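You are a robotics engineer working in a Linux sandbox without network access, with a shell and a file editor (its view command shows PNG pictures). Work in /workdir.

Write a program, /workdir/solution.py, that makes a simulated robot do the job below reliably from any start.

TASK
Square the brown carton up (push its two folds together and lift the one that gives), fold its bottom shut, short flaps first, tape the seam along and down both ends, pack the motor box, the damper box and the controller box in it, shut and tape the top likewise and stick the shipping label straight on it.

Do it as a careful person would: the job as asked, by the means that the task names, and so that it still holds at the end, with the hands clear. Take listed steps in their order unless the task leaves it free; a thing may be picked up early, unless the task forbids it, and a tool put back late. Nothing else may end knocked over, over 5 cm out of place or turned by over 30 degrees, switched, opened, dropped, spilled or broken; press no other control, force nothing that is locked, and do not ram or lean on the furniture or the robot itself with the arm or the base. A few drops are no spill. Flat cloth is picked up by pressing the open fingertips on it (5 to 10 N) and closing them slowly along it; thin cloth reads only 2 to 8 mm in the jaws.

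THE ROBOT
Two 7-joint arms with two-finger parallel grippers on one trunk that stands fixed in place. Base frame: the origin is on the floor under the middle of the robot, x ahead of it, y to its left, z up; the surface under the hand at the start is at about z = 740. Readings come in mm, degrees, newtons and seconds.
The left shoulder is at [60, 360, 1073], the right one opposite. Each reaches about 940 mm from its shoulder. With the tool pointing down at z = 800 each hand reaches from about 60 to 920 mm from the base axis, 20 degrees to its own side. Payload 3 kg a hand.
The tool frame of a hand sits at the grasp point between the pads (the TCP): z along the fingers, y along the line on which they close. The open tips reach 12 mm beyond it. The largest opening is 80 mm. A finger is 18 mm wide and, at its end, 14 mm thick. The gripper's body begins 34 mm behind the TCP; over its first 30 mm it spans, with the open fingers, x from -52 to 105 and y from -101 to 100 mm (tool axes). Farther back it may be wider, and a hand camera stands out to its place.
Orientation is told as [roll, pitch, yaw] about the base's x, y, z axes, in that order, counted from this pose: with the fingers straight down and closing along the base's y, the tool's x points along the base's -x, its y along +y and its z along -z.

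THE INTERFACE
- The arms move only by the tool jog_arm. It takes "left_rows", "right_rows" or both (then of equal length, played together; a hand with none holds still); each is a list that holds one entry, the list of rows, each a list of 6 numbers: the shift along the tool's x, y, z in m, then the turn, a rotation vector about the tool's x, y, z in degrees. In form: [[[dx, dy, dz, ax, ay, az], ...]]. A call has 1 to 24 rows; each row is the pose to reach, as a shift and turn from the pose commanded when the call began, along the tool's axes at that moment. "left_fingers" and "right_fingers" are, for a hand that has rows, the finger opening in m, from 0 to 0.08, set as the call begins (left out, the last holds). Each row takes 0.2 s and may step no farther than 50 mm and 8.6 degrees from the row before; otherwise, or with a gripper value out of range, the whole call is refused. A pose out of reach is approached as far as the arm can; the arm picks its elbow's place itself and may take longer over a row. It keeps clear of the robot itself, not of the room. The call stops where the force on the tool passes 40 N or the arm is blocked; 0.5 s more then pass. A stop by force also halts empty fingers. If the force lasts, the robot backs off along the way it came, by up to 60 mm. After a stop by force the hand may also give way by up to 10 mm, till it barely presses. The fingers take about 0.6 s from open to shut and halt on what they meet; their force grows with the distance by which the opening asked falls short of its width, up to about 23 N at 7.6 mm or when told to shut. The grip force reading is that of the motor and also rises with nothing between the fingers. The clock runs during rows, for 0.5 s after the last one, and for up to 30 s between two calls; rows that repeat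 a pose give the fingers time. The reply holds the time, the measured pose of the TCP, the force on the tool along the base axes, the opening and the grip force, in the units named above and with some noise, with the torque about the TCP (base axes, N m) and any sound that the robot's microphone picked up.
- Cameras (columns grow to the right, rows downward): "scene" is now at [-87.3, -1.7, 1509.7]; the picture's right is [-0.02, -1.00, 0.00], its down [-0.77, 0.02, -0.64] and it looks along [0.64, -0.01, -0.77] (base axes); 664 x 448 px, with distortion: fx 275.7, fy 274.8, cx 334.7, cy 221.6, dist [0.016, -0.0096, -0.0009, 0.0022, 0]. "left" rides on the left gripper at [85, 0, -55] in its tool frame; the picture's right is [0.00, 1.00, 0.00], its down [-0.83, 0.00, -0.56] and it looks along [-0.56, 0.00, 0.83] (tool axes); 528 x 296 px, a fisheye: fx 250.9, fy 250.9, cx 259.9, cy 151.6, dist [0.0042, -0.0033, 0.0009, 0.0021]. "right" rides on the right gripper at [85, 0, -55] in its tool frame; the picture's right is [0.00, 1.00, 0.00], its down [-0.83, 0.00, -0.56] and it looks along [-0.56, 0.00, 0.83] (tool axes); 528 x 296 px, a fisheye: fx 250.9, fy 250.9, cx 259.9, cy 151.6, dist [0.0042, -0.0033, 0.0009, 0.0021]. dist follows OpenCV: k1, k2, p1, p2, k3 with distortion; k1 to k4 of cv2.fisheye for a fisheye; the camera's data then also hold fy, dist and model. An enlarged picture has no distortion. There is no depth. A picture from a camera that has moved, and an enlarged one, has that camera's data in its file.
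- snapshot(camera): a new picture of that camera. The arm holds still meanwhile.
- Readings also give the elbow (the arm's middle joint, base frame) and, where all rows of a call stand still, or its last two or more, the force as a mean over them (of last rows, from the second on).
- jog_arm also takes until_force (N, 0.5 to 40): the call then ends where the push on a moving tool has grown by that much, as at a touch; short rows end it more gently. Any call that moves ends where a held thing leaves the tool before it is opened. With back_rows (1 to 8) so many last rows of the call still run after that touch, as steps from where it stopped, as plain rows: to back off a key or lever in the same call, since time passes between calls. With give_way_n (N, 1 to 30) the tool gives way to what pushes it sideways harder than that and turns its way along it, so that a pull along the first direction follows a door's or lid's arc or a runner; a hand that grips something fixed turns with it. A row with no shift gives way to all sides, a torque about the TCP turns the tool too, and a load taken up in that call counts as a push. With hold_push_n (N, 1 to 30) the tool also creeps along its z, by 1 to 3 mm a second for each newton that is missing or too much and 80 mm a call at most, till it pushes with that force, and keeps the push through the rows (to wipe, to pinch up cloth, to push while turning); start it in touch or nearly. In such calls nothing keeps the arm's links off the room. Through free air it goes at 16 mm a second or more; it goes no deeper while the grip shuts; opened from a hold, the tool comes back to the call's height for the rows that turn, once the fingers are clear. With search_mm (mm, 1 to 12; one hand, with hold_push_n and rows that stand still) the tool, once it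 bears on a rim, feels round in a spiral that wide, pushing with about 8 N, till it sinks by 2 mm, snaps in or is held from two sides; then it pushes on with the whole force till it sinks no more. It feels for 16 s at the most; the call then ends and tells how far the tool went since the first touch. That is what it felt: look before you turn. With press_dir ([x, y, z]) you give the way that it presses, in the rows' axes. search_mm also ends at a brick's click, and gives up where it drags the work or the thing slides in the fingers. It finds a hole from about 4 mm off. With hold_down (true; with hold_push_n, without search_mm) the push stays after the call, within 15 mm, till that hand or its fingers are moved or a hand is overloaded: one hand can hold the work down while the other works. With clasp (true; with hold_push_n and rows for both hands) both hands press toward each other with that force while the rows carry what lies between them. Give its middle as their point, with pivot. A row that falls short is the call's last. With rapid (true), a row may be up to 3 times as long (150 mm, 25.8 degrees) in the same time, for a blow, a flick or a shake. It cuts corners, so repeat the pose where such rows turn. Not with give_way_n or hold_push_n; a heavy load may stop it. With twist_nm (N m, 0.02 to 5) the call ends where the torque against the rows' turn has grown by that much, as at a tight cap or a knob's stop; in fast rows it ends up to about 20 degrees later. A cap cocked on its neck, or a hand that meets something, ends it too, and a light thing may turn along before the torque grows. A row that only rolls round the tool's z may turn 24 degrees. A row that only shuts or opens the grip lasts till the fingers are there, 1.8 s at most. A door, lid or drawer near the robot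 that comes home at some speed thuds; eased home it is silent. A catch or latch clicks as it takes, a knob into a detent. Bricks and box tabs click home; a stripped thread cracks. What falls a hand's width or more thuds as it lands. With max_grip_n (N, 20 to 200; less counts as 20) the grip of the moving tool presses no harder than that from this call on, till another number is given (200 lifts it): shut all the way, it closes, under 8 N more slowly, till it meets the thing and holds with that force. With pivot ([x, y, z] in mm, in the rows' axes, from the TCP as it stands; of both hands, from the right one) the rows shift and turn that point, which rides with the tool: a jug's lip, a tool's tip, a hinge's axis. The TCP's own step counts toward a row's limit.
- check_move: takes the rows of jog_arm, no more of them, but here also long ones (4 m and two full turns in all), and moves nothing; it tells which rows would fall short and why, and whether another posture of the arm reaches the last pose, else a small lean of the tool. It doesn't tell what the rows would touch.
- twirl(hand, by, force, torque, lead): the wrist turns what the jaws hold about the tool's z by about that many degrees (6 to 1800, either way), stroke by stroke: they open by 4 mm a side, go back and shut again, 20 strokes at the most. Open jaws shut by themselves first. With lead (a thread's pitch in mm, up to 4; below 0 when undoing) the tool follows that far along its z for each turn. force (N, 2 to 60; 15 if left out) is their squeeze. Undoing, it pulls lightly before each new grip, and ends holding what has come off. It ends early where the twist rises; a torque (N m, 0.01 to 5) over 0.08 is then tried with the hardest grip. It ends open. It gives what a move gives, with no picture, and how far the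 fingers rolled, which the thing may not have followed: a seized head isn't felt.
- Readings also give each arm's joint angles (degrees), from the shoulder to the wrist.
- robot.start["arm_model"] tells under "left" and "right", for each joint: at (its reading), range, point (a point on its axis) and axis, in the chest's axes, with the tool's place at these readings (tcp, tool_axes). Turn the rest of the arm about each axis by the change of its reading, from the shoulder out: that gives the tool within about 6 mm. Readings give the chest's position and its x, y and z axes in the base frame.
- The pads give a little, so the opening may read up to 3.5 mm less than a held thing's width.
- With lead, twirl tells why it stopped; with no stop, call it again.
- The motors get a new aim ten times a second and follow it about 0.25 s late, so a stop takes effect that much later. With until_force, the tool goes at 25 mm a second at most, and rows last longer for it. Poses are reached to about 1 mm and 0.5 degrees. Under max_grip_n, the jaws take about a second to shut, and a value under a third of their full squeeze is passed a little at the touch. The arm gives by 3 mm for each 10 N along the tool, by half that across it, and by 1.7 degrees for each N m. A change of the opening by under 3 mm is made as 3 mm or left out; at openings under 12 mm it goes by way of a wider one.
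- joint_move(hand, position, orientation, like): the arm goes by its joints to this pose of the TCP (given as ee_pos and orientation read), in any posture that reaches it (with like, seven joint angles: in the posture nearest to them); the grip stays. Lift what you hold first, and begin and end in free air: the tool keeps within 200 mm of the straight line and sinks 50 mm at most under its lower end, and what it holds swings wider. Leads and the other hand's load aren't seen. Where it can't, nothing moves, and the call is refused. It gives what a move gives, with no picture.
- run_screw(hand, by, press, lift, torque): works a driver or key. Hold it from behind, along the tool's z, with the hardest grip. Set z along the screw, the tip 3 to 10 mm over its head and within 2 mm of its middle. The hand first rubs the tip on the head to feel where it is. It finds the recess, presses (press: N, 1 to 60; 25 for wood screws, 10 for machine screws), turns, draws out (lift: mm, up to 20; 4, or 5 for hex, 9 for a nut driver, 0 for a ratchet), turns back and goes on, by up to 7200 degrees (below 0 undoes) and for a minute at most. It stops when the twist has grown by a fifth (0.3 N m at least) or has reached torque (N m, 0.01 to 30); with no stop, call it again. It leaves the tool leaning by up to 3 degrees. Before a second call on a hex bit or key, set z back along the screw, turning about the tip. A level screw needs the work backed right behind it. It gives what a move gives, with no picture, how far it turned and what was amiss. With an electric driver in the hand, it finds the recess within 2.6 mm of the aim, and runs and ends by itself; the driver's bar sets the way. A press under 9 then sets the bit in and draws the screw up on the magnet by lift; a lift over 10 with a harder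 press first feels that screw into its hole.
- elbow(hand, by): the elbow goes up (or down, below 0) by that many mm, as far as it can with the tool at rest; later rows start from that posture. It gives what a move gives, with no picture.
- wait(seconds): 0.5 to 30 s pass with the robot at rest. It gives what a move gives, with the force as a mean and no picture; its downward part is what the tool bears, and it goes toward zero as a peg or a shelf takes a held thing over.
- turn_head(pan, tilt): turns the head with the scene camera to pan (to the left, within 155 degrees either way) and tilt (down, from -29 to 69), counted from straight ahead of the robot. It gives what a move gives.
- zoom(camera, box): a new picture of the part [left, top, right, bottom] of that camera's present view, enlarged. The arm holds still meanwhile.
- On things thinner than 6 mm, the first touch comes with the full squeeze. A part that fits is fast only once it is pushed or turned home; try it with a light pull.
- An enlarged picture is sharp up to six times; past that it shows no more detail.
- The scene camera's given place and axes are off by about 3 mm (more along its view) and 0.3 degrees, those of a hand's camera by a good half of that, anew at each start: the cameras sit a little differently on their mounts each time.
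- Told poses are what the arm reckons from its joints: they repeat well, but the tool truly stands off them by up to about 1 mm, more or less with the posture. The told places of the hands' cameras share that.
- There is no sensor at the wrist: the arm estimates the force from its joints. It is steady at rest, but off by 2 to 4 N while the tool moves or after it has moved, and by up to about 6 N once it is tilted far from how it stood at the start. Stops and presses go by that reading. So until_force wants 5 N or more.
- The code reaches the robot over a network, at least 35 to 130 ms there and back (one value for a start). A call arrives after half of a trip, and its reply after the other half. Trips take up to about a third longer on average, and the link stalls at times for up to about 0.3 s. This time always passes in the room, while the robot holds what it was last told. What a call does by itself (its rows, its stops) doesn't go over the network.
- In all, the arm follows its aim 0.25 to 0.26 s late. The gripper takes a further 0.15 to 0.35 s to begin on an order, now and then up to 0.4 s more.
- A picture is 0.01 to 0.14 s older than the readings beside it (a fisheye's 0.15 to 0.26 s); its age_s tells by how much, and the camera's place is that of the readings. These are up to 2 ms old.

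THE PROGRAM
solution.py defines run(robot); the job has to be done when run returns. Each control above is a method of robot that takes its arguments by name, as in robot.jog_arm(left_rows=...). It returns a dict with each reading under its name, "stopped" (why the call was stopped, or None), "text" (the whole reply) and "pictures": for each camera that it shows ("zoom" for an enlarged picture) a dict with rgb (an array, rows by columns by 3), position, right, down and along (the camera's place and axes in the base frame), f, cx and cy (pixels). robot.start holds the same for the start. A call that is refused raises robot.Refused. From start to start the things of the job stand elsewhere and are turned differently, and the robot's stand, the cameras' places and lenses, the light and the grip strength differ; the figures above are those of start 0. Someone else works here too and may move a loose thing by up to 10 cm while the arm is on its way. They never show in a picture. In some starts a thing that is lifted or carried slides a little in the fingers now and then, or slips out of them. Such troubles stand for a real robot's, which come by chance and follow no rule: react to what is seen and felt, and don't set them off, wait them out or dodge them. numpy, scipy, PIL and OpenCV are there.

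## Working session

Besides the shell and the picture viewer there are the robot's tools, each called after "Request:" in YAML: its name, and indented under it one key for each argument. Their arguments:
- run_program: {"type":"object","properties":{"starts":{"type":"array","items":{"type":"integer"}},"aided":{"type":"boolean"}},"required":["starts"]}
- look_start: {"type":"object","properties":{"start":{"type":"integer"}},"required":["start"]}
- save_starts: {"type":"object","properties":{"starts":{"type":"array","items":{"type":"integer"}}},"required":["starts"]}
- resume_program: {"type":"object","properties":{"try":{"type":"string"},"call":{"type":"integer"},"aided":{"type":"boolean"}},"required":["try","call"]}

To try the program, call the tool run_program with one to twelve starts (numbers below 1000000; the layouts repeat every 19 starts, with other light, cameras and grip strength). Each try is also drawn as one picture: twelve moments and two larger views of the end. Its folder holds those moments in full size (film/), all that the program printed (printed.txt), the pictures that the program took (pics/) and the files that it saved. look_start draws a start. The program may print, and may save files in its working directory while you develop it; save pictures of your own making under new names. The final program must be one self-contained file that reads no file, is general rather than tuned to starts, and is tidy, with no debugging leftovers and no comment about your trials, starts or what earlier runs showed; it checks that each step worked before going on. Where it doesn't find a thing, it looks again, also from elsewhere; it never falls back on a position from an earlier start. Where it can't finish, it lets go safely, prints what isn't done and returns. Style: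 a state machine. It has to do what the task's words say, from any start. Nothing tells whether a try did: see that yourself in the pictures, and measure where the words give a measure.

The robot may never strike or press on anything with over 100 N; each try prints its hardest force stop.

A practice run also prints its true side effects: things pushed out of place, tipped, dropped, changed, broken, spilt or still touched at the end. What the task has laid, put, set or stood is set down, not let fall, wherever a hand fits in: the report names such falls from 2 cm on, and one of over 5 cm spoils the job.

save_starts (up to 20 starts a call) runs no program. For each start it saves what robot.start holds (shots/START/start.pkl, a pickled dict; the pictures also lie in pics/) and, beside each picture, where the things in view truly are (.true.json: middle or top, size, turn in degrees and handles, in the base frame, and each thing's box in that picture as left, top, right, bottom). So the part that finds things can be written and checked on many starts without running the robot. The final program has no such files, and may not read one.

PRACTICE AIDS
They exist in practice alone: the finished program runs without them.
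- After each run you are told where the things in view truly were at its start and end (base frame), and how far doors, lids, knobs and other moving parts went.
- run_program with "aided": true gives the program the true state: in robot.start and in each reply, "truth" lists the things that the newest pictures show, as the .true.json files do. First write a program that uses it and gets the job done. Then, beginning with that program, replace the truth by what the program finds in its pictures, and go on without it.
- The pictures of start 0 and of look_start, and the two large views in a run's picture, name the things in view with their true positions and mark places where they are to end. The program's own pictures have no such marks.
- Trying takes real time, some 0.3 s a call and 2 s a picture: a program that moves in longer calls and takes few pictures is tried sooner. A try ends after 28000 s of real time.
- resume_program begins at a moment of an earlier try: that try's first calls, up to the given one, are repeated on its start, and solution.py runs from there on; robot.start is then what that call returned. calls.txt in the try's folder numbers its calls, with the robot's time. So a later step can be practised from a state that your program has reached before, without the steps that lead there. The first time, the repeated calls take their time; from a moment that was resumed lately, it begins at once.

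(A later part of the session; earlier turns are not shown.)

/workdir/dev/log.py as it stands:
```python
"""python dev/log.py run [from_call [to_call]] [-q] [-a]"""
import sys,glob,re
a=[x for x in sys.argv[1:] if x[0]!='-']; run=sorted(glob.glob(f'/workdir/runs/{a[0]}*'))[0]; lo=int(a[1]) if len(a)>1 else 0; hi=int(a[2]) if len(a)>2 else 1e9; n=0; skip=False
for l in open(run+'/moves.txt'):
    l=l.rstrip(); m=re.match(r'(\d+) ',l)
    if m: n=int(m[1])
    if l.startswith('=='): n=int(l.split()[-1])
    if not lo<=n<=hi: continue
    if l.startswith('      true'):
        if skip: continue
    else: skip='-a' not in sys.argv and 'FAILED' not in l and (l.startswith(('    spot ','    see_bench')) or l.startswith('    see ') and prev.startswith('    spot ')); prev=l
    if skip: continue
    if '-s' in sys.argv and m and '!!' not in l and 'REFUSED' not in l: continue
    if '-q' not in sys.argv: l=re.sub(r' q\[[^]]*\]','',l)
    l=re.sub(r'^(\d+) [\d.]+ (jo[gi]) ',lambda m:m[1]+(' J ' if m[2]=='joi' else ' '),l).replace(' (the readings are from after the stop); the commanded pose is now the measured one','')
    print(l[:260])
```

Request:
run_program:
  starts: [38,39,41,44,46,50]
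  aided: true

```text
start 38: the program ran to its end; ended at 214 s after 93 calls; force stops 0; side effects: none; picture: runs/076_start38/film.png
truly, at the start (base frame, mm): brown carton middle [576.0, -64.0, 742.0], turned -103.0 degrees; motor box middle [430.0, 62.0, 765.0], turned 165.0 degrees; brown carton inside top [532.0, -54.0, 818.0], turned -103.0 degrees; damper box middle [417.0, 157.0, 757.0], turned -59.0 degrees; controller box middle [529.0, 243.0, 755.0], turned 60.0 degrees; shipping label middle [680.0, 153.0, 815.0], turned -53.0 degrees; brown carton back wall middle [543.0, -210.0, 751.0], turned to 178.0 degrees (shut 90.0, open 0.0); brown carton back bottom flap middle [456.0, -190.0, 751.0], turned to 0.0 degrees (shut 90.0, open 0.0); brown carton back top flap middle [630.0, -230.0, 751.0], turned to 0.0 degrees (shut 90.0, open 0.0); label feeder middle [701.0, 168.0, 777.0], turned -53.0 degrees; brown carton front bottom flap middle [489.0, -44.0, 742.0], turned to 0.0 degrees (shut 90.0, open 0.0); red tape gun middle [554.0, -462.0, 769.0], turned 14.0 degrees; landing cloth middle [495.0, 389.0, 760.0], its own corners [[521.0, 489.0, 741.0], [556.0, 410.0, 756.0], [526.0, 338.0, 782.0], [378.0, 426.0, 741.0]], 23% lying open; brown carton left wall middle [584.0, -30.0, 748.0], turned to 2.0 degrees (shut 90.0, open 0.0); brown carton front top flap middle [663.0, -83.0, 742.0], turned to 0.0 degrees (shut 90.0, open 0.0); brown carton left bottom flap middle [501.0, -11.0, 748.0], turned to 0.0 degrees (shut 90.0, open 0.0)
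truly, at the end (base frame, mm): brown carton middle [576.0, -64.0, 742.0], turned -103.0 degrees; motor box middle [702.0, -352.0, 765.0], turned 45.0 degrees; brown carton inside top [532.0, -54.0, 818.0], turned -103.0 degrees; damper box middle [418.0, 161.0, 757.0], turned -59.0 degrees; controller box middle [529.0, 243.0, 755.0], turned 60.0 degrees; shipping label middle [680.0, 153.0, 815.0], turned -53.0 degrees; spare motor middle [445.0, 630.0, 763.0], turned -90.0 degrees; lens filter tin middle [445.0, 725.0, 761.0], turned -90.0 degrees; red tape gun middle [554.0, -462.0, 769.0], turned 14.0 degrees; wind meter middle [550.0, 678.0, 760.0], turned -90.0 degrees; spare battery middle [445.0, 820.0, 762.0], turned -90.0 degrees; spare battery middle [550.0, 773.0, 762.0], turned -90.0 degrees; landing cloth middle [495.0, 389.0, 760.0], its own corners [[521.0, 489.0, 741.0], [556.0, 410.0, 756.0], [526.0, 338.0, 782.0], [378.0, 426.0, 741.0]], 23% lying open
truly, parts that move: brown carton back wall turns from 90 (shut) to 0 (open) degrees: 178 at the start, 178 to 178 on the way, 178 at the end; brown carton back bottom flap turns from 90 (shut) to 0 (open) degrees: 0 at the start, 0 to 0 on the way, 0 at the end; brown carton back top flap turns from 90 (shut) to 0 (open) degrees: 0 at the start, 0 to 0 on the way, 0 at the end; brown carton front bottom flap turns from 90 (shut) to 0 (open) degrees: 0 at the start, 0 to 0 on the way, 0 at the end; brown carton left wall turns from 90 (shut) to 0 (open) degrees: 2 at the start, 2 to 2 on the way, 2 at the end; brown carton front top flap turns from 90 (shut) to 0 (open) degrees: 0 at the start, 0 to 0 on the way, 0 at the end; brown carton left bottom flap turns from 90 (shut) to 0 (open) degrees: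 0 at the start, 0 to 0 on the way, 0 at the end; brown carton left top flap turns from 90 (shut) to 0 (open) degrees: 0 at the start, 0 to 0 on the way, 0 at the end
   reach 30 clear_table:1292 carry:1232 right hand out of reach, approached as far as the arm can: row 4 (row 4: joint 7 at its end (1 is at the shoulder); short by 11.0 mm and 1.0 degrees)
clear_table: a pose was out of reach
   reach 49 clear_table:1292 carry:1232 right hand out of reach, approached as far as the arm can: row 4 (row 4: joint 7 at its end (1 is at the shoulder); short by 10.0 mm and 1.0 degrees)
clear_table: a pose was out of reach
   reach 68 clear_table:1292 carry:1232 right hand out of reach, approached as far as the arm can: row 4 (row 4: joint 7 at its end (1 is at the shoulder); short by 11.0 mm and 1.0 degrees)
clear_table: a pose was out of reach
   reach 87 clear_table:1292 carry:1232 right hand out of reach, approached as far as the arm can: row 4 (row 4: joint 7 at its end (1 is at the shoulder); short by 11.0 mm and 1.0 degrees)
clear_table: a pose was out of reach
too much trouble 93
calls 93 real 198

start 39: the program ran to its end; ended at 140 s after 70 calls; force stops 0; side effects: none; picture: runs/076_start39/film.png
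truly, at the start (base frame, mm): brown carton middle [431.0, -106.0, 742.0], turned -86.0 degrees; motor box middle [466.0, 61.0, 765.0], turned -87.0 degrees; brown carton inside top [387.0, -109.0, 818.0], turned -86.0 degrees; damper box middle [433.0, 173.0, 757.0], turned -52.0 degrees; controller box middle [552.0, 187.0, 755.0], turned 121.0 degrees; shipping label middle [674.0, 153.0, 815.0], turned -73.0 degrees; label feeder middle [699.0, 161.0, 777.0], turned -73.0 degrees; brown carton back wall middle [440.0, -256.0, 751.0], turned to 178.0 degrees (shut 90.0, open 0.0); brown carton back top flap middle [529.0, -250.0, 751.0], turned to 0.0 degrees (shut 90.0, open 0.0); landing cloth middle [495.0, 389.0, 760.0], its own corners [[521.0, 489.0, 741.0], [556.0, 410.0, 756.0], [526.0, 338.0, 782.0], [378.0, 426.0, 741.0]], 23% lying open; brown carton front top flap middle [520.0, -101.0, 742.0], turned to 0.0 degrees (shut 90.0, open 0.0); brown carton back bottom flap middle [352.0, -261.0, 751.0], turned to 0.0 degrees (shut 90.0, open 0.0); brown carton left wall middle [429.0, -71.0, 748.0], turned to 2.0 degrees (shut 90.0, open 0.0); brown carton left top flap middle [514.0, -66.0, 748.0], turned to 0.0 degrees (shut 90.0, open 0.0); brown carton front bottom flap middle [343.0, -111.0, 742.0], turned to 0.0 degrees (shut 90.0, open 0.0); brown carton left bottom flap middle [344.0, -76.0, 748.0], turned to 0.0 degrees (shut 90.0, open 0.0)
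truly, at the end (base frame, mm): brown carton middle [431.0, -106.0, 742.0], turned -86.0 degrees; motor box middle [468.0, 69.0, 765.0], turned -85.0 degrees; brown carton inside top [387.0, -109.0, 818.0], turned -86.0 degrees; damper box middle [433.0, 173.0, 757.0], turned -52.0 degrees; controller box middle [552.0, 187.0, 755.0], turned 121.0 degrees; shipping label middle [674.0, 153.0, 815.0], turned -73.0 degrees; spare motor middle [445.0, 630.0, 763.0], turned -90.0 degrees; lens filter tin middle [445.0, 725.0, 761.0], turned -90.0 degrees; red tape gun middle [592.0, -467.0, 769.0], turned 3.0 degrees; wind meter middle [550.0, 678.0, 760.0], turned -90.0 degrees; spare battery middle [445.0, 820.0, 762.0], turned -90.0 degrees; spare battery middle [550.0, 773.0, 762.0], turned -90.0 degrees; landing cloth middle [495.0, 389.0, 760.0], its own corners [[521.0, 489.0, 741.0], [556.0, 410.0, 756.0], [526.0, 338.0, 782.0], [378.0, 426.0, 741.0]], 23% lying open; brown carton back wall middle [440.0, -256.0, 751.0], turned to 178.0 degrees (shut 90.0, open 0.0); brown carton back bottom flap middle [352.0, -261.0, 751.0], turned to 0.0 degrees (shut 90.0, open 0.0)
truly, parts that move: brown carton back wall turns from 90 (shut) to 0 (open) degrees: 178 at the start, 178 to 178 on the way, 178 at the end; brown carton back top flap turns from 90 (shut) to 0 (open) degrees: 0 at the start, 0 to 0 on the way, 0 at the end; brown carton front top flap turns from 90 (shut) to 0 (open) degrees: 0 at the start, 0 to 0 on the way, 0 at the end; brown carton back bottom flap turns from 90 (shut) to 0 (open) degrees: 0 at the start, 0 to 0 on the way, 0 at the end; brown carton left wall turns from 90 (shut) to 0 (open) degrees: 2 at the start, 2 to 2 on the way,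 2 at the end; brown carton left top flap turns from 90 (shut) to 0 (open) degrees: 0 at the start, 0 to 0 on the way, 0 at the end; brown carton front bottom flap turns from 90 (shut) to 0 (open) degrees: 0 at the start, 0 to 0 on the way, 0 at the end; brown carton left bottom flap turns from 90 (shut) to 0 (open) degrees: 0 at the start, 0 to 0 on the way, 0 at the end
   reach 14 clear_table:1292 carry:1232 right hand out of reach, approached as far as the arm can: row 21 (row 21: joint 7 at its end (1 is at the shoulder); short by 3.0 mm and 4.0 degrees)
clear_table: a pose was out of reach
   reach 31 clear_table:1292 carry:1232 right hand out of reach, approached as far as the arm can: row 21 (row 21: joint 7 at its end (1 is at the shoulder); short by 2.0 mm and 3.0 degrees)
clear_table: a pose was out of reach
   reach 48 clear_table:1292 carry:1232 right hand out of reach, approached as far as the arm can: row 21 (row 21: joint 7 at its end (1 is at the shoulder); short by 3.0 mm and 4.0 degrees)
clear_table: a pose was out of reach
   reach 65 clear_table:1292 carry:1232 right hand out of reach, approached as far as the arm can: row 21 (row 21: joint 7 at its end (1 is at the shoulder); short by 3.0 mm and 5.0 degrees)
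clear_table: a pose was out of reach
too much trouble 70
calls 70 real 140

start 41: the program ran to its end; ended at 201 s after 118 calls; force stops 0; side effects: none; picture: runs/076_start41/film.png
truly, at the start (base frame, mm): brown carton middle [587.0, -268.0, 742.0], turned -88.0 degrees; motor box middle [621.0, 96.0, 765.0], turned 26.0 degrees; brown carton inside top [543.0, -269.0, 818.0], turned -88.0 degrees; damper box middle [525.0, 32.0, 757.0], turned 79.0 degrees; controller box middle [577.0, -67.0, 755.0], turned 75.0 degrees; shipping label middle [754.0, 33.0, 815.0], turned -80.0 degrees; landing cloth middle [595.0, 239.0, 760.0], its own corners [[621.0, 339.0, 741.0], [656.0, 260.0, 756.0], [626.0, 188.0, 782.0], [478.0, 276.0, 741.0]], 23% lying open; brown carton left bottom flap middle [502.0, -235.0, 748.0], turned to 0.0 degrees (shut 90.0, open 0.0); brown carton front bottom flap middle [499.0, -270.0, 742.0], turned to 0.0 degrees (shut 90.0, open 0.0); label feeder middle [780.0, 38.0, 777.0], turned -80.0 degrees; brown carton back bottom flap middle [503.0, -420.0, 751.0], turned to 0.0 degrees (shut 90.0, open 0.0); brown carton left wall middle [586.0, -233.0, 748.0], turned to 2.0 degrees (shut 90.0, open 0.0); brown carton back wall middle [592.0, -418.0, 751.0], turned to 178.0 degrees (shut 90.0, open 0.0); brown carton left top flap middle [671.0, -230.0, 748.0], turned to 0.0 degrees (shut 90.0, open 0.0); brown carton front top flap middle [676.0, -265.0, 742.0], turned to 0.0 degrees (shut 90.0, open 0.0); brown carton back top flap middle [680.0, -415.0, 751.0], turned to 0.0 degrees (shut 90.0, open 0.0)
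truly, at the end (base frame, mm): brown carton middle [575.0, -251.0, 742.0], turned -90.0 degrees; motor box middle [621.0, 96.0, 765.0], turned 26.0 degrees; brown carton inside top [530.0, -251.0, 818.0], turned -90.0 degrees; damper box middle [525.0, 32.0, 757.0], turned 79.0 degrees; controller box middle [491.0, -592.0, 755.0], turned 90.0 degrees; shipping label middle [754.0, 33.0, 815.0], turned -80.0 degrees; brown carton right bottom flap middle [491.0, -436.0, 744.0], turned to -0.0 degrees (shut 90.0, open 0.0); brown carton back bottom flap middle [487.0, -401.0, 751.0], turned to 0.0 degrees (shut 90.0, open 0.0); lens filter tin middle [545.0, 575.0, 761.0], turned -90.0 degrees; spare battery middle [545.0, 670.0, 762.0], turned -90.0 degrees; brown carton right wall middle [576.0, -436.0, 744.0], turned to 2.0 degrees (shut 90.0, open 0.0); brown carton back wall middle [576.0, -401.0, 751.0], turned to 178.0 degrees (shut 90.0, open 0.0); spare motor middle [545.0, 480.0, 763.0], turned -90.0 degrees; spare battery middle [650.0, 623.0, 762.0], turned -90.0 degrees; brown carton right top flap middle [661.0, -435.0, 744.0], turned to -0.0 degrees (shut 90.0, open 0.0); brown carton back top flap middle [665.0, -400.0, 751.0], turned to 0.0 degrees (shut 90.0, open 0.0)
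truly, parts that move: brown carton left bottom flap turns from 90 (shut) to 0 (open) degrees: 0 at the start, 0 to 0.4 on the way, 0.3 at the end; brown carton front bottom flap turns from 90 (shut) to 0 (open) degrees: 0 at the start, 0 to 0.1 on the way, 0.1 at the end; brown carton back bottom flap turns from 90 (shut) to 0 (open) degrees: 0 at the start, 0 to 0 on the way, 0 at the end; brown carton left wall turns from 90 (shut) to 0 (open) degrees: 2 at the start, 2 to 2 on the way, 2 at the end; brown carton back wall turns from 90 (shut) to 0 (open) degrees: 178 at the start, 178 to 178 on the way, 178 at the end; brown carton left top flap turns from 90 (shut) to 0 (open) degrees: 0 at the start, 0 to 0 on the way, 0 at the end; brown carton front top flap turns from 90 (shut) to 0 (open) degrees: 0 at the start, 0 to 0.1 on the way, 0.1 at the end; brown carton back top flap turns from 90 (shut) to 0 (open) degrees: 0 at the start, 0 to 0 on the way, 0 at the end
Not done: square the carton, fold the bottom shut, tape the bottom, turn the carton upright, pack the motor box, pack the damper box, pack the controller box, fold the top shut, tape the top, stick the label on
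calls 118 real 167

start 44: the program ran to its end; ended at 107 s after 64 calls; force stops 3, the hardest at 45 N; side effects: none; picture: runs/076_start44/film.png
truly, at the start (base frame, mm): brown carton middle [763.0, -235.0, 742.0], turned -91.0 degrees; motor box middle [605.0, -23.0, 765.0], turned 107.0 degrees; brown carton inside top [718.0, -235.0, 818.0], turned -91.0 degrees; damper box middle [589.0, 74.0, 757.0], turned -15.0 degrees; controller box middle [708.0, -13.0, 755.0], turned 90.0 degrees; shipping label middle [832.0, -17.0, 815.0], turned -96.0 degrees; brown carton back bottom flap middle [673.0, -384.0, 751.0], turned to 0.0 degrees (shut 90.0, open 0.0); brown carton right bottom flap middle [676.0, -420.0, 744.0], turned to -0.0 degrees (shut 90.0, open 0.0); brown carton front bottom flap middle [674.0, -235.0, 742.0], turned to 0.0 degrees (shut 90.0, open 0.0); brown carton back wall middle [762.0, -385.0, 751.0], turned to 178.0 degrees (shut 90.0, open 0.0); brown carton left bottom flap middle [678.0, -199.0, 748.0], turned to 0.0 degrees (shut 90.0, open 0.0); landing cloth middle [645.0, 239.0, 760.0], its own corners [[671.0, 339.0, 741.0], [706.0, 260.0, 756.0], [676.0, 188.0, 782.0], [528.0, 276.0, 741.0]], 23% lying open; brown carton left wall middle [763.0, -200.0, 748.0], turned to 2.0 degrees (shut 90.0, open 0.0); red tape gun middle [719.0, -633.0, 769.0], turned -6.0 degrees; brown carton back top flap middle [850.0, -386.0, 751.0], turned to 0.0 degrees (shut 90.0, open 0.0); brown carton front top flap middle [852.0, -236.0, 742.0], turned to 0.0 degrees (shut 90.0, open 0.0)
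truly, at the end (base frame, mm): brown carton middle [763.0, -235.0, 742.0], turned -91.0 degrees; motor box middle [676.0, 101.0, 765.0], turned 90.0 degrees; brown carton inside top [718.0, -235.0, 818.0], turned -91.0 degrees; damper box middle [527.0, 48.0, 757.0], turned -15.0 degrees; controller box middle [668.0, -13.0, 766.0], turned 89.0 degrees; shipping label middle [832.0, -17.0, 815.0], turned -96.0 degrees; lens filter tin middle [595.0, 575.0, 761.0], turned -90.0 degrees; spare battery middle [595.0, 670.0, 762.0], turned -90.0 degrees; spare motor middle [595.0, 480.0, 763.0], turned -90.0 degrees
truly, parts that move: brown carton back bottom flap turns from 90 (shut) to 0 (open) degrees: 0 at the start, 0 to 0 on the way, 0 at the end; brown carton right bottom flap turns from 90 (shut) to 0 (open) degrees: -0 at the start, -0 to -0 on the way, -0 at the end; brown carton front bottom flap turns from 90 (shut) to 0 (open) degrees: 0 at the start, 0 to 0 on the way, 0 at the end; brown carton back wall turns from 90 (shut) to 0 (open) degrees: 178 at the start, 178 to 178 on the way, 178 at the end; brown carton left bottom flap turns from 90 (shut) to 0 (open) degrees: 0 at the start, 0 to 0 on the way, 0 at the end; brown carton left wall turns from 90 (shut) to 0 (open) degrees: 2 at the start, 2 to 2 on the way, 2 at the end; brown carton back top flap turns from 90 (shut) to 0 (open) degrees: 0 at the start, 0 to 0 on the way, 0 at the end; brown carton front top flap turns from 90 (shut) to 0 (open) degrees: 0 at the start, 0 to 0 on the way, 0 at the end
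clear_table: stopped in row 4 (right hand): the force on the tool passed its limit at 40 N (the readings are from after the stop); the commanded pose is now the measured one
clear_table: the controller box is not to be seen
clear_table: stopped in row 6 (left hand): the force on the tool passed its limit at 40 N (the readings are from after the stop); the commanded pose is now the measured one
clear_table: stopped in row 4 (left hand): the force on the tool passed its limit at 45 N (the readings are from after the stop); the commanded pose is now the measured one
too much trouble 64
calls 64 real 94

start 46: the program ran to its end; ended at 119 s after 68 calls; force stops 0; side effects: none; picture: runs/076_start46/film.png
truly, at the start (base frame, mm): motor box middle [546.0, -1.0, 765.0], turned 170.0 degrees; brown carton inside top [667.0, -199.0, 818.0], turned -106.0 degrees; damper box middle [595.0, 153.0, 757.0], turned 38.0 degrees; controller box middle [706.0, 139.0, 755.0], turned -164.0 degrees; shipping label middle [835.0, 80.0, 815.0], turned -121.0 degrees; brown carton back bottom flap middle [584.0, -331.0, 751.0], turned to 0.0 degrees (shut 90.0, open 0.0); brown carton front bottom flap middle [625.0, -187.0, 742.0], turned to 0.0 degrees (shut 90.0, open 0.0); brown carton left bottom flap middle [638.0, -154.0, 748.0], turned to 0.0 degrees (shut 90.0, open 0.0); brown carton back wall middle [669.0, -355.0, 751.0], turned to 178.0 degrees (shut 90.0, open 0.0); landing cloth middle [645.0, 289.0, 760.0], its own corners [[671.0, 389.0, 741.0], [706.0, 310.0, 756.0], [676.0, 238.0, 782.0], [528.0, 326.0, 741.0]], 23% lying open; brown carton left wall middle [720.0, -177.0, 748.0], turned to 2.0 degrees (shut 90.0, open 0.0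); brown carton back top flap middle [755.0, -380.0, 751.0], turned to 0.0 degrees (shut 90.0, open 0.0); brown carton front top flap middle [796.0, -236.0, 742.0], turned to 0.0 degrees (shut 90.0, open 0.0); brown carton left top flap middle [802.0, -201.0, 748.0], turned to 0.0 degrees (shut 90.0, open 0.0); label feeder middle [857.0, 67.0, 777.0], turned -121.0 degrees
truly, at the end (base frame, mm): brown carton middle [674.0, -163.0, 742.0], turned -95.0 degrees; motor box middle [546.0, -1.0, 765.0], turned 170.0 degrees; brown carton inside top [629.0, -160.0, 818.0], turned -95.0 degrees; damper box middle [595.0, 153.0, 757.0], turned 38.0 degrees; controller box middle [706.0, 139.0, 755.0], turned -164.0 degrees; shipping label middle [835.0, 80.0, 815.0], turned -121.0 degrees; brown carton back bottom flap middle [574.0, -291.0, 809.0], turned to 0.4 degrees (shut 90.0, open 0.0); brown carton right bottom flap middle [574.0, -334.0, 774.0], turned to -0.0 degrees (shut 90.0, open 0.0); lens filter tin middle [595.0, 625.0, 761.0], turned -90.0 degrees; spare motor middle [595.0, 530.0, 763.0], turned -90.0 degrees; spare battery middle [595.0, 720.0, 762.0], turned -90.0 degrees; brown carton back wall middle [662.0, -299.0, 809.0], turned to 155.0 degrees (shut 90.0, open 0.0); brown carton right wall middle [659.0, -342.0, 774.0], turned to 25.0 degrees (shut 90.0, open 0.0)
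truly, parts that move: brown carton back bottom flap turns from 90 (shut) to 0 (open) degrees: 0 at the start, 0 to 0.4 on the way, 0.4 at the end; brown carton front bottom flap turns from 90 (shut) to 0 (open) degrees: 0 at the start, 0 to 0.2 on the way, 0.1 at the end; brown carton left bottom flap turns from 90 (shut) to 0 (open) degrees: 0 at the start, 0 to 0 on the way, 0 at the end; brown carton back wall turns from 90 (shut) to 0 (open) degrees: 178 at the start, 105.8 to 178 on the way, 155 at the end; brown carton left wall turns from 90 (shut) to 0 (open) degrees: 2 at the start, 2 to 74.2 on the way, 25 at the end; brown carton back top flap turns from 90 (shut) to 0 (open) degrees: 0 at the start, 0 to 0 on the way, 0 at the end; brown carton front top flap turns from 90 (shut) to 0 (open) degrees: 0 at the start, 0 to 0.1 on the way, 0.1 at the end; brown carton left top flap turns from 90 (shut) to 0 (open) degrees: 0 at the start, 0 to 0 on the way, 0 at the end
square: the carton is not to be seen
square: the left arm cannot reach there
square: the left arm cannot reach there
square: the left arm cannot reach there
too much trouble 68
calls 68 real 109

start 50: the program ran to its end; ended at 236 s after 118 calls; force stops 0; side effects: none; picture: runs/076_start50/film.png
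truly, at the start (base frame, mm): motor box middle [392.0, -155.0, 765.0], turned -166.0 degrees; brown carton inside top [570.0, -178.0, 818.0], turned -141.0 degrees; damper box middle [426.0, 98.0, 757.0], turned -112.0 degrees; controller box middle [551.0, 108.0, 755.0], turned 107.0 degrees; shipping label middle [667.0, 77.0, 815.0], turned -56.0 degrees; brown carton back wall middle [482.0, -307.0, 751.0], turned to 178.0 degrees (shut 90.0, open 0.0); brown carton back bottom flap middle [426.0, -239.0, 751.0], turned to 0.0 degrees (shut 90.0, open 0.0); brown carton back top flap middle [539.0, -376.0, 751.0], turned to 0.0 degrees (shut 90.0, open 0.0); brown carton front bottom flap middle [542.0, -144.0, 742.0], turned to 0.0 degrees (shut 90.0, open 0.0); brown carton left wall middle [625.0, -190.0, 748.0], turned to 2.0 degrees (shut 90.0, open 0.0); brown carton left bottom flap middle [571.0, -124.0, 748.0], turned to 0.0 degrees (shut 90.0, open 0.0); brown carton front top flap middle [655.0, -281.0, 742.0], turned to 0.0 degrees (shut 90.0, open 0.0); landing cloth middle [495.0, 289.0, 760.0], its own corners [[521.0, 389.0, 741.0], [556.0, 309.0, 756.0], [526.0, 238.0, 782.0], [378.0, 325.0, 741.0]], 23% lying open; brown carton left top flap middle [679.0, -255.0, 748.0], turned to 0.0 degrees (shut 90.0, open 0.0); label feeder middle [688.0, 92.0, 777.0], turned -56.0 degrees
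truly, at the end (base frame, mm): motor box middle [376.0, -108.0, 765.0], turned 180.0 degrees; brown carton inside top [560.0, -188.0, 818.0], turned -137.0 degrees; damper box middle [426.0, 98.0, 757.0], turned -112.0 degrees; controller box middle [551.0, 108.0, 755.0], turned 107.0 degrees; shipping label middle [667.0, 77.0, 815.0], turned -56.0 degrees; lens filter tin middle [445.0, 625.0, 761.0], turned -90.0 degrees; spare motor middle [445.0, 530.0, 763.0], turned -90.0 degrees; spare battery middle [445.0, 720.0, 762.0], turned -90.0 degrees; wind meter middle [550.0, 578.0, 760.0], turned -90.0 degrees; brown carton right top flap middle [514.0, -409.0, 744.0], turned to 0.0 degrees (shut 90.0, open 0.0); spare battery middle [550.0, 673.0, 762.0], turned -90.0 degrees; brown carton back top flap middle [543.0, -388.0, 751.0], turned to 0.1 degrees (shut 90.0, open 0.0); red tape gun middle [587.0, -584.0, 769.0], turned -13.0 degrees; brown carton right wall middle [456.0, -347.0, 744.0], turned to 2.0 degrees (shut 90.0, open 0.0); brown carton back wall middle [482.0, -323.0, 751.0], turned to 178.0 degrees (shut 90.0, open 0.0); brown carton right bottom flap middle [398.0, -286.0, 744.0], turned to -0.0 degrees (shut 90.0, open 0.0)
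truly, parts that move: brown carton back wall turns from 90 (shut) to 0 (open) degrees: 178 at the start, 178 to 178 on the way, 178 at the end; brown carton back bottom flap turns from 90 (shut) to 0 (open) degrees: 0 at the start, 0 to 0 on the way, 0 at the end; brown carton back top flap turns from 90 (shut) to 0 (open) degrees: 0 at the start, 0 to 0.1 on the way, 0.1 at the end; brown carton front bottom flap turns from 90 (shut) to 0 (open) degrees: 0 at the start, 0 to 0.1 on the way, 0.1 at the end; brown carton left wall turns from 90 (shut) to 0 (open) degrees: 2 at the start, 2 to 2 on the way, 2 at the end; brown carton left bottom flap turns from 90 (shut) to 0 (open) degrees: 0 at the start, 0 to 0 on the way, 0 at the end; brown carton front top flap turns from 90 (shut) to 0 (open) degrees: 0 at the start, 0 to 0.1 on the way, 0.1 at the end; brown carton left top flap turns from 90 (shut) to 0 (open) degrees: 0 at the start, 0 to 0 on the way, 0 at the end
Not done: square the carton, fold the bottom shut, tape the bottom, turn the carton upright, pack the motor box, pack the damper box, pack the controller box, fold the top shut, tape the top, stick the label on
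calls 118 real 179
```

```bash
cd /workdir; python dev/log.py 076_start41 18 75 | cut -c1-150; echo; python dev/log.py 076_start50 18 60 | cut -c1-150
```

```text
19 clear_table:1292 release_box:1186 | r [492,-596,760] F[0,-1,0] w65
20 clear_table:1292 release_box:1187 | r [491,-596,780] F[1,1,1] w65
21 clear_table:1292 rise:1097 | r [492,-595,1012] F[0,0,0] w65
== slide_carton 21
22 J slide_carton:1301 look_round:1141 | r [430,-500,1120] F[1,0,0] w65
    spot_carton  C(588.7 -256.4 -89.0 lying 2 0 0 0 0) 0.3s
      true C(587.0 -268.0 -88.0 lying 2.0 0 0 0 0)
27 J slide_carton:1305 approach:1081 | r [590,-308,1012] F[0,1,1] w65
28 slide_carton:1305 drag:1125 | r [589,-308,776] F[-1,0,1] w80
29 slide_carton:1305 drag:1126 | r [590,-309,765] F[-2,-1,6] w80
30 slide_carton:1305 drag:1127 | r [572,-290,764] F[3,-2,8] w79
31 slide_carton:1305 drag:1128 | r [569,-289,779] F[0,0,1] w80
32 slide_carton:1305 rise:1097 | r [569,-290,1011] F[0,0,-1] w80
33 J slide_carton:1307 view:1137 | r [544,-460,1073] F[-1,2,-1] w80
34 J slide_carton:1307 view:1137 | l [545,-169,1072] F[0,-2,-1] w80
    see_carton  C(580.7 -258.0 -89.6 lying 2 0 0 0 0) 0.4s
      true C(580.0 -257.0 -89.0 lying 2.0 0 0 0 0)
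== slide_carton 36
37 J slide_carton:1301 look_round:1141 | l [390,600,1120] F[-2,0,-1] w80
38 J slide_carton:1301 look_round:1141 | r [429,-500,1120] F[1,0,-1] w80
    spot_carton  C(580.8 -245.6 -89.6 lying 2 0 0 0 0) 0.3s
      true C(580.0 -257.0 -89.0 lying 2.0 0 0 0 0)
43 J slide_carton:1305 approach:1081 | r [581,-297,1012] F[-1,0,1] w80
44 slide_carton:1305 drag:1125 | r [581,-297,776] F[-1,0,0] w80
45 slide_carton:1305 drag:1126 | r [581,-298,765] F[-4,-1,9] w80
46 slide_carton:1305 drag:1127 | r [573,-293,765] F[2,-4,8] w80
47 slide_carton:1305 drag:1128 | r [570,-291,779] F[0,0,1] w80
48 slide_carton:1305 rise:1097 | r [571,-291,1011] F[-1,-1,-1] w80
49 J slide_carton:1307 view:1137 | r [545,-461,1073] F[0,1,-1] w80
50 J slide_carton:1307 view:1137 | l [544,-170,1072] F[-1,-1,0] w80
    see_carton  C(578.8 -255.0 -89.4 lying 2 0 0 0 0) 0.3s
      true C(578.0 -254.0 -89.0 lying 2.0 0 0 0 0)
== slide_carton 52
53 J slide_carton:1301 look_round:1141 | l [389,600,1120] F[-1,-1,0] w80
54 J slide_carton:1301 look_round:1141 | r [430,-501,1120] F[0,-1,0] w80
    spot_carton  C(578.5 -242.8 -89.4 lying 2 0 0 0 0) 0.3s
      true C(578.0 -254.0 -89.0 lying 2.0 0 0 0 0)
59 J slide_carton:1305 approach:1081 | r [579,-295,1012] F[-1,0,1] w80
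60 slide_carton:1305 drag:1125 | r [579,-295,776] F[0,1,1] w80
61 slide_carton:1305 drag:1126 | r [579,-295,765] F[-4,0,8] w80
62 slide_carton:1305 drag:1127 | r [573,-293,765] F[4,-4,7] w79
63 slide_carton:1305 drag:1128 | r [571,-291,779] F[0,0,0] w80
64 slide_carton:1305 rise:1097 | r [571,-292,1012] F[1,0,1] w80
65 J slide_carton:1307 view:1137 | r [544,-460,1072] F[0,1,0] w80
66 J slide_carton:1307 view:1137 | l [545,-170,1072] F[-1,-2,0] w80
    see_carton  C(577.7 -253.1 -89.8 lying 2 0 0 0 0) 0.3s
      true C(577.0 -253.0 -89.0 lying 2.0 0 0 0 0)
== slide_carton 68
69 J slide_carton:1301 look_round:1141 | l [390,600,1120] F[0,-2,1] w80
70 J slide_carton:1301 look_round:1141 | r [430,-500,1120] F[0,0,1] w80
    spot_carton  C(577.6 -241.5 -89.8 lying 2 0 0 0 0) 0.3s
      true C(577.0 -253.0 -89.0 lying 2.0 0 0 0 0)
75 J slide_carton:1305 approach:1081 | r [578,-294,1012] F[0,-1,1] w80

18 clear_table:1292 release_box:1186 | l [377,-108,781] F[0,0,0] w69
19 clear_table:1292 release_box:1187 | l [377,-109,800] F[0,0,0] w69
20 clear_table:1292 rise:1097 | l [378,-108,1012] F[0,0,0] w69
== slide_carton 20
21 J slide_carton:1301 look_round:1141 | l [390,600,1120] F[1,0,0] w69
    spot_carton  C(600.5 -218.3 -141.0 lying 2 0 0 0 0) 0.3s
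      true C(598.0 -212.0 -141.0 lying 2.0 0 0 0 0)
26 J slide_carton:1305 approach:1081 | r [560,-252,1012] F[1,1,1] w80
27 slide_carton:1305 drag:1125 | r [560,-250,776] F[0,2,0] w80
28 slide_carton:1305 drag:1126 | r [560,-252,765] F[-2,-2,11] w80
29 slide_carton:1305 drag:1127 | r [553,-270,765] F[0,5,10] w80
30 slide_carton:1305 drag:1128 | r [552,-272,779] F[1,1,0] w80
31 slide_carton:1305 rise:1097 | r [552,-272,1012] F[0,0,0] w80
32 joint_move slide_carton:1307 view:1137 REFUSED it found no way there; nothing moved
33 J slide_carton:1307 view:1137 | r [488,-429,1073] F[1,0,-2] w80
34 J slide_carton:1307 view:1137 | l [525,-149,1073] F[-1,0,0] w69
    see_carton  C(596.5 -214.0 -139.2 lying 2 0 0 0 0) 0.6s
      true C(596.0 -215.0 -139.0 lying 2.0 0 0 0 0)
== slide_carton 36
37 J slide_carton:1301 look_round:1141 | l [390,600,1120] F[0,1,0] w69
38 J slide_carton:1301 look_round:1141 | r [430,-500,1120] F[-1,0,0] w80
    spot_carton  C(597.6 -220.1 -139.2 lying 2 0 0 0 0) 0.3s
      true C(596.0 -215.0 -139.0 lying 2.0 0 0 0 0)
43 J slide_carton:1305 approach:1081 | r [558,-254,1012] F[0,1,0] w80
44 slide_carton:1305 drag:1125 | r [558,-254,776] F[0,2,0] w80
45 slide_carton:1305 drag:1126 | r [558,-254,765] F[-3,-1,9] w80
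46 slide_carton:1305 drag:1127 | r [553,-270,765] F[1,6,8] w80
47 slide_carton:1305 drag:1128 | r [552,-272,779] F[0,1,0] w80
48 slide_carton:1305 rise:1097 | r [552,-272,1012] F[-2,0,-1] w80
49 J slide_carton:1307 view:1137 | r [525,-440,1073] F[-1,1,-1] w80
50 J slide_carton:1307 view:1137 | l [526,-148,1073] F[0,-2,1] w69
    see_carton  C(595.7 -215.5 -138.5 lying 2 0 0 0 0) 0.5s
      true C(594.0 -216.0 -138.0 lying 2.0 0 0 0 0)
== slide_carton 52
53 J slide_carton:1301 look_round:1141 | l [391,600,1120] F[0,0,1] w69
54 J slide_carton:1301 look_round:1141 | r [429,-500,1120] F[0,2,0] w80
    spot_carton  C(596.5 -221.6 -138.5 lying 2 0 0 0 0) 0.3s
      true C(594.0 -216.0 -138.0 lying 2.0 0 0 0 0)
59 J slide_carton:1305 approach:1081 | r [558,-257,1013] F[1,1,-1] w80
60 slide_carton:1305 drag:1125 | r [557,-256,776] F[0,0,-1] w80
```

```bash
cd /workdir; python dev/log.py 076_start44 26 64 | cut -c1-170; echo; python dev/log.py 076_start46 10 62 | cut -c1-190;  python dev/log.py 076_start38 24 31 -q| cut -c1-150;  python dev/log.py 076_start39 8 15 -q| cut -c1-150
```

```text
26 let_go:1115 | r [591,73,787] F[0,0,-1] w80
27 let_go:1115 rise:1097 | r [552,41,1012] F[-1,1,-2] w80
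28 J let_go:1115 | r [430,-500,1120] F[1,2,0] w80
    spot_carton  C(762.9 -230.7 -91.0 lying 2 0 0 0 0) 0.3s
      true C(763.0 -235.0 -91.0 lying 2.0 0 0 0 0)
== clear_table 32
33 J clear_table:1292 approach:1081 | l [705,-10,1013] F[-1,-1,1] w80
34 clear_table:1292 drag:1125 | l [705,-11,794] F[-1,0,-1] w0
35 clear_table:1292 drag:1126 | l [705,-11,782] F[-2,0,6] w0
36 clear_table:1292 drag:1127 | l [644,-11,781] F[-1,0,5] w0
37 clear_table:1292 drag:1128 | l [644,-11,797] F[0,-2,0] w0
38 clear_table:1292 rise:1097 | l [645,-11,1012] F[0,0,-2] w0
39 J clear_table:1292 carry:1228 | l [391,600,1120] F[0,-1,-2] w0
40 J clear_table:1292 approach:1081 | r [646,-10,1012] F[-2,0,1] w80
41 clear_table:1292 look_down_at:1165 | r [644,-11,910] F[-1,-1,1] w80
    see controller box FAILED the controller box is not to be seen 0.3s
      true B(667.0 -13.0 -91.0 90 52 30 0)
43 let_go:1115 | r [644,-11,910] F[-2,-1,1] w80
44 let_go:1115 rise:1097 | r [645,-11,1012] F[-1,0,0] w80
45 J let_go:1115 | r [430,-500,1120] F[0,2,0] w80
    spot_carton  C(763.5 -231.8 -91.0 lying 2 0 0 0 0) 0.3s
      true C(763.0 -235.0 -91.0 lying 2.0 0 0 0 0)
== clear_table 49
50 J clear_table:1292 approach:1081 | l [677,-10,1012] F[0,-2,0] w0
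51 clear_table:1292 drag:1125 | l [676,-11,804] F[0,-1,1] w0 !! stopped in row 6 (left hand): the force on the tool passed its limit at 40 N
52 let_go:1115 | l [676,-12,804] F[0,1,1] w20
53 let_go:1115 rise:1097 | l [677,-12,1011] F[-1,-2,-2] w20
54 J let_go:1115 | l [390,600,1119] F[1,0,-1] w20
    spot_carton  C(763.5 -232.0 -91.0 lying 2 0 0 0 0) 0.3s
      true C(763.0 -235.0 -91.0 lying 2.0 0 0 0 0)
== clear_table 58
59 J clear_table:1292 approach:1081 | l [676,-12,1012] F[0,1,1] w20
60 clear_table:1292 drag:1125 | l [678,-12,804] F[-6,4,19] w0
61 clear_table:1292 drag:1126 | l [679,-12,804] F[-2,-1,7] w0 !! stopped in row 4 (left hand): the force on the tool passed its limit at 45 N
62 let_go:1115 | l [679,-13,804] F[0,-2,5] w20
63 let_go:1115 rise:1097 | l [679,-12,1011] F[0,-1,0] w20
64 J let_go:1115 | l [391,600,1120] F[-2,-2,-1] w20

11 J slide_carton:1305 approach:1081 | r [699,-258,1013] F[2,0,1] w80
12 slide_carton:1305 drag:1125 | r [699,-258,777] F[1,0,0] w80
13 slide_carton:1305 drag:1126 | r [700,-258,766] F[-2,-1,9] w80
14 slide_carton:1305 drag:1127 | r [647,-272,765] F[6,2,6] w80
15 slide_carton:1305 drag:1128 | r [645,-273,780] F[2,-1,0] w80
16 slide_carton:1305 rise:1097 | r [644,-274,1012] F[1,-1,0] w80
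17 J slide_carton:1307 view:1137 | r [628,-441,1073] F[0,0,2] w80
18 J slide_carton:1307 view:1137 | l [628,-149,1072] F[0,2,0] w80
    see_carton  C(674.1 -220 -96.2 lying 2 0 0 0 0) 0.3s
      true C(672.0 -220.0 -97.0 lying 2.0 0 0 0 0)
== slide_carton 20
21 J slide_carton:1301 look_round:1141 | l [390,600,1120] F[-1,2,0] w80
22 J slide_carton:1301 look_round:1141 | r [430,-500,1120] F[2,0,2] w80
    spot_carton  C(672.6 -216.3 -96.2 lying 2 0 0 0 0) 0.3s
      true C(672.0 -220.0 -97.0 lying 2.0 0 0 0 0)
27 J slide_carton:1305 approach:1081 | r [667,-268,1012] F[1,-1,-1] w80
28 slide_carton:1305 drag:1125 | r [667,-268,776] F[1,-1,1] w80
29 slide_carton:1305 drag:1126 | r [667,-268,765] F[-3,-2,8] w80
30 slide_carton:1305 drag:1127 | r [651,-271,765] F[4,1,7] w80
31 slide_carton:1305 drag:1128 | r [650,-272,779] F[1,-1,1] w80
32 slide_carton:1305 rise:1097 | r [650,-273,1012] F[3,0,0] w80
33 J slide_carton:1307 view:1137 | r [628,-441,1073] F[1,2,0] w80
34 J slide_carton:1307 view:1137 | l [628,-150,1072] F[0,1,-1] w80
    see_carton  C(669.3 -222.6 -94.8 lying 2 0 0 0 0) 0.3s
      true C(668.0 -222.0 -95.0 lying 2.0 0 0 0 0)
== square 36
37 J square:1318 approach:1081 | l [680,-93,1012] F[-1,2,0] w80
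38 J square:1319 approach:1081 | r [650,-460,1022] F[-1,0,0] w80
39 square:1320 | l [680,-94,774] F[0,1,0] w80 | r [650,-460,788] F[0,-1,0] w80
40 square:1322 | l [679,-103,754] F[0,2,1] w80
41 square:1324 break_folds:1354 | r [652,-434,769] F[0,-20,2] w80
42 square:1324 break_folds:1355 | r [653,-421,835] F[1,-8,0] w80
43 square:1329 | l [681,-96,756] F[0,8,-1] w80 | r [661,-336,904] F[-6,-11,18] w80
44 square:1330 | r [661,-336,905] F[-1,-8,8] w80
45 square:1331 | l [695,89,1016] F[1,1,0] w80
46 square:1333 | r [670,-216,849] F[0,-2,2] w80
47 square:1335 | r [671,-207,857] F[1,-1,-1] w80
48 93.9 wai square:1336
49 square:1337 | r [660,-331,923] F[1,0,1] w80
50 square:1339 rise:1097 | r [660,-331,1023] F[1,1,0] w80
51 J square:1340 view:1137 | r [643,-375,1145] F[1,-2,0] w80
52 J square:1340 view:1137 | l [643,-84,1145] F[0,1,0] w80
    see_carton  FAILED the carton is not to be seen 0.5s
      true C(674.0 -163.0 -95.0 lying 25.0 0 0 0 0)
55 J let_go:1115 | l [390,600,1120] F[-1,1,1] w80
56 J let_go:1115 | r [430,-500,1120] F[2,-1,0] w80
    spot_carton  C(619.6 -211.6 -148.8 lying 85 0 0 0 0) 0.3s
      true C(674.0 -163.0 -95.0 lying 25.0 0 0 0 0)
== square 60
    spot_carton  C(660.5 -220.8 -174.8 lying 85 0 0 0 0) 0.2s
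      true C(674.0 -163.0 -95.0 lying 25.0 0 0 0 0)
25 clear_table:1292 take_box:1179 | r [415,157,805] F[-1,1,1] w67 q[29,40,28,108,-29,39,-136]
26 clear_table:1292 take_box:1180 | r [414,157,765] F[0,0,1] w67 q[31,45,25,106,-32,36,-135]
27 clear_table:1292 take_box:1181 | r [415,157,765] F[-1,1,0] w43 q[31,45,25,106,-32,36,-135]
      held damper b [1, 0, 8] yaw -59.0 tilt 0 c [416.0, 158.0, 757.0] z [740.0, 775.0]
29 clear_table:1292 carry:1232 | r [527,-304,835] F[-1,2,1] w43 q[-59,30,60,140,-49,34,-209]
30 clear_table:1292 carry:1232 | r [546,-382,835] F[-1,0,1] w43 q[-85,82,83,133,-88,79,-209] !! right hand out of reach, approached as far as the arm 
31 let_go:1115 | r [462,-32,834] F[-1,-1,0] w43 q[-38,80,82,126,-86,78,-140]
8 clear_table:1292 look_down_at:1165 | r [458,61,930] F[-3,-2,0] w80 q[-1,24,50,119,-24,48,-120]
    see motor box B(463.9 61.5 3.5 56 56 50 0) 0.2s
      true B(466.0 61.0 3.0 56 56 50 0)
10 clear_table:1292 take_box:1179 | r [463,62,820] F[-3,-1,-1] w80 q[7,37,39,118,-37,38,-113]
11 clear_table:1292 take_box:1180 | r [464,61,780] F[0,0,1] w80 q[10,42,35,116,-41,35,-111]
12 clear_table:1292 take_box:1181 | r [464,61,780] F[0,0,1] w56 q[10,42,35,116,-41,35,-111]
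      held motor bo [2, 0, 15] yaw -87.0 tilt 0 c [466.0, 61.0, 765.0] z [740.0, 790.0]
14 clear_table:1292 carry:1232 | r [433,124,850] F[-1,-2,1] w56 q[-12,79,81,108,-82,78,-208] !! right hand out of reach, approached as far as the arm 
15 let_go:1115 | r [464,62,781] F[-2,-2,-1] w56 q[-18,76,71,112,-83,68,-94]
      held motor bo [3, 0, 15] yaw -86.0 tilt 0 c [467.0, 63.0, 766.0] z [741.0, 791.0]
```

```bash
cd /workdir; python dev/log.py 076_start44 0 26 -a | cut -c1-170 | grep -v "^[0-9]* J" | tail -42; cp runs/076_start44/film/11* tmp/a.png; ls runs/076_start44/film runs/076_start44/pics | tr '\n' ' '
```

```text
== survey 0
    see_bench  Bench(front=485.95094976964714, left=160.66711190449067, leaflet=Block(x=962.8778879881687, y=-319.2068803397043, yaw=1.0, length=0, width=420, height=265,
    spot tape gun G(721.6 -632.2 -8.8) 0.8s
      true G(719.0 -633.0 -6.0)
    spot shipping label L(830.3 -14.0 175.0 75) 0.2s
      true L(832.0 -17.0 174.0 75.0)
    spot motor box B(605.2 -21.2 13.8 56 56 50 0) 0.2s
      true B(605.0 -23.0 107.0 56 56 50 0)
    see motor box B(602.7 -21.4 16.2 56 56 50 0) 0.3s
      true B(605.0 -23.0 17.0 56 56 50 0)
    spot damper box B(587.0 76.4 75.0 70 45 35 0) 0.3s
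      true B(589.0 74.0 75.0 70 45 35 0)
    see damper box B(586.5 75.9 76.5 70 45 35 0) 0.2s
      true B(589.0 74.0 75.0 70 45 35 0)
    spot controller box B(705.8 -10.7 90.0 90 52 30 0) 0.3s
      true B(708.0 -13.0 90.0 90 52 30 0)
    see controller box B(704.8 -11.2 89.5 90 52 30 0) 0.2s
      true B(708.0 -13.0 90.0 90 52 30 0)
    spot_carton  C(763.6 -233.3 -91.0 lying 2 0 0 0 0) 0.3s
      true C(763.0 -235.0 -91.0 lying 2.0 0 0 0 0)
== clear_table 6
8 clear_table:1292 look_down_at:1165 | r [603,-21,930] F[0,-1,0] w80
    see motor box B(605.2 -22.9 -73.2 56 56 50 0) 0.2s
      true B(605.0 -23.0 -73.0 56 56 50 0)
10 clear_table:1292 take_box:1179 | r [605,-23,820] F[-2,0,0] w80
11 clear_table:1292 take_box:1180 | r [605,-23,781] F[-1,1,2] w80
12 clear_table:1292 take_box:1181 | r [605,-23,781] F[-1,1,1] w56
      held motor bo [0, 0, 16] yaw 107.0 tilt 0 c [605.0, -23.0, 765.0] z [740.0, 790.0]
14 clear_table:1292 carry:1232 | r [676,101,792] F[0,0,-1] w56
      held motor bo [0, 1, 16] yaw 90.0 tilt 0 c [675.0, 101.0, 776.0] z [751.0, 802.0]
16 clear_table:1292 carry:1233 | r [676,101,781] F[0,0,0] w56
      held motor bo [0, 0, 16] yaw 90.0 tilt 0 c [676.0, 101.0, 765.0] z [740.0, 790.0]
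18 clear_table:1292 release_box:1186 | r [676,101,780] F[-1,1,0] w69
19 clear_table:1292 release_box:1187 | r [676,101,800] F[-1,1,1] w69
20 clear_table:1292 rise:1097 | r [676,101,1012] F[-1,-1,-2] w69
22 clear_table:1292 look_down_at:1165 | r [586,76,915] F[-2,2,1] w80
    see damper box B(590.7 72.4 74.8 70 45 35 0) 0.2s
      true B(589.0 74.0 75.0 70 45 35 0)
24 clear_table:1292 take_box:1179 | r [590,73,806] F[0,0,0] w67
25 clear_table:1292 take_box:1180 | r [591,73,787] F[0,0,0] w67 !! stopped in row 4 (right hand): the force on the tool passed its limit at 40 N
26 let_go:1115 | r [591,73,787] F[0,0,-1] w80
runs/076_start44/film: 00_0s.png 01_14s.png 02_21s.png 03_34s.png 04_45s.png 05_52s.png 06_67s.png 07_72s.png 08_83s.png 09_94s.png 10_101s.png 11_107s.png  runs/076_start44/pics: 000_left.json 000_left.png 000_right.json 000_right.png 000_scene.json 000_scene.png 003_zoom.json 003_zoom.png 005_zoom.json 005_zoom.png 006_zoom.json 006_zoom.png 007_zoom.json 007_zoom.png 011_zoom.json 011_zoom.png 016_right.json 016_right.png 018_right.json 018_right.png 020_right.json 020_right.png 028_zoom.json 028_zoom.png 036_zoom.json 036_zoom.png 037_zoom.json 037_zoom.png 038_zoom.json 038_zoom.png 039_zoom.json 039_zoom.png 052_zoom.json 052_zoom.png 057_zoom.json 057_zoom.png 058_zoom.json 058_zoom.png 060_zoom.json 060_zoom.png 061_zoom.json 061_zoom.png 069_zoom.json 069_zoom.png 070_zoom.json 070_zoom.png 071_zoom.json 071_zoom.png 072_zoom.json 072_zoom.png 
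```

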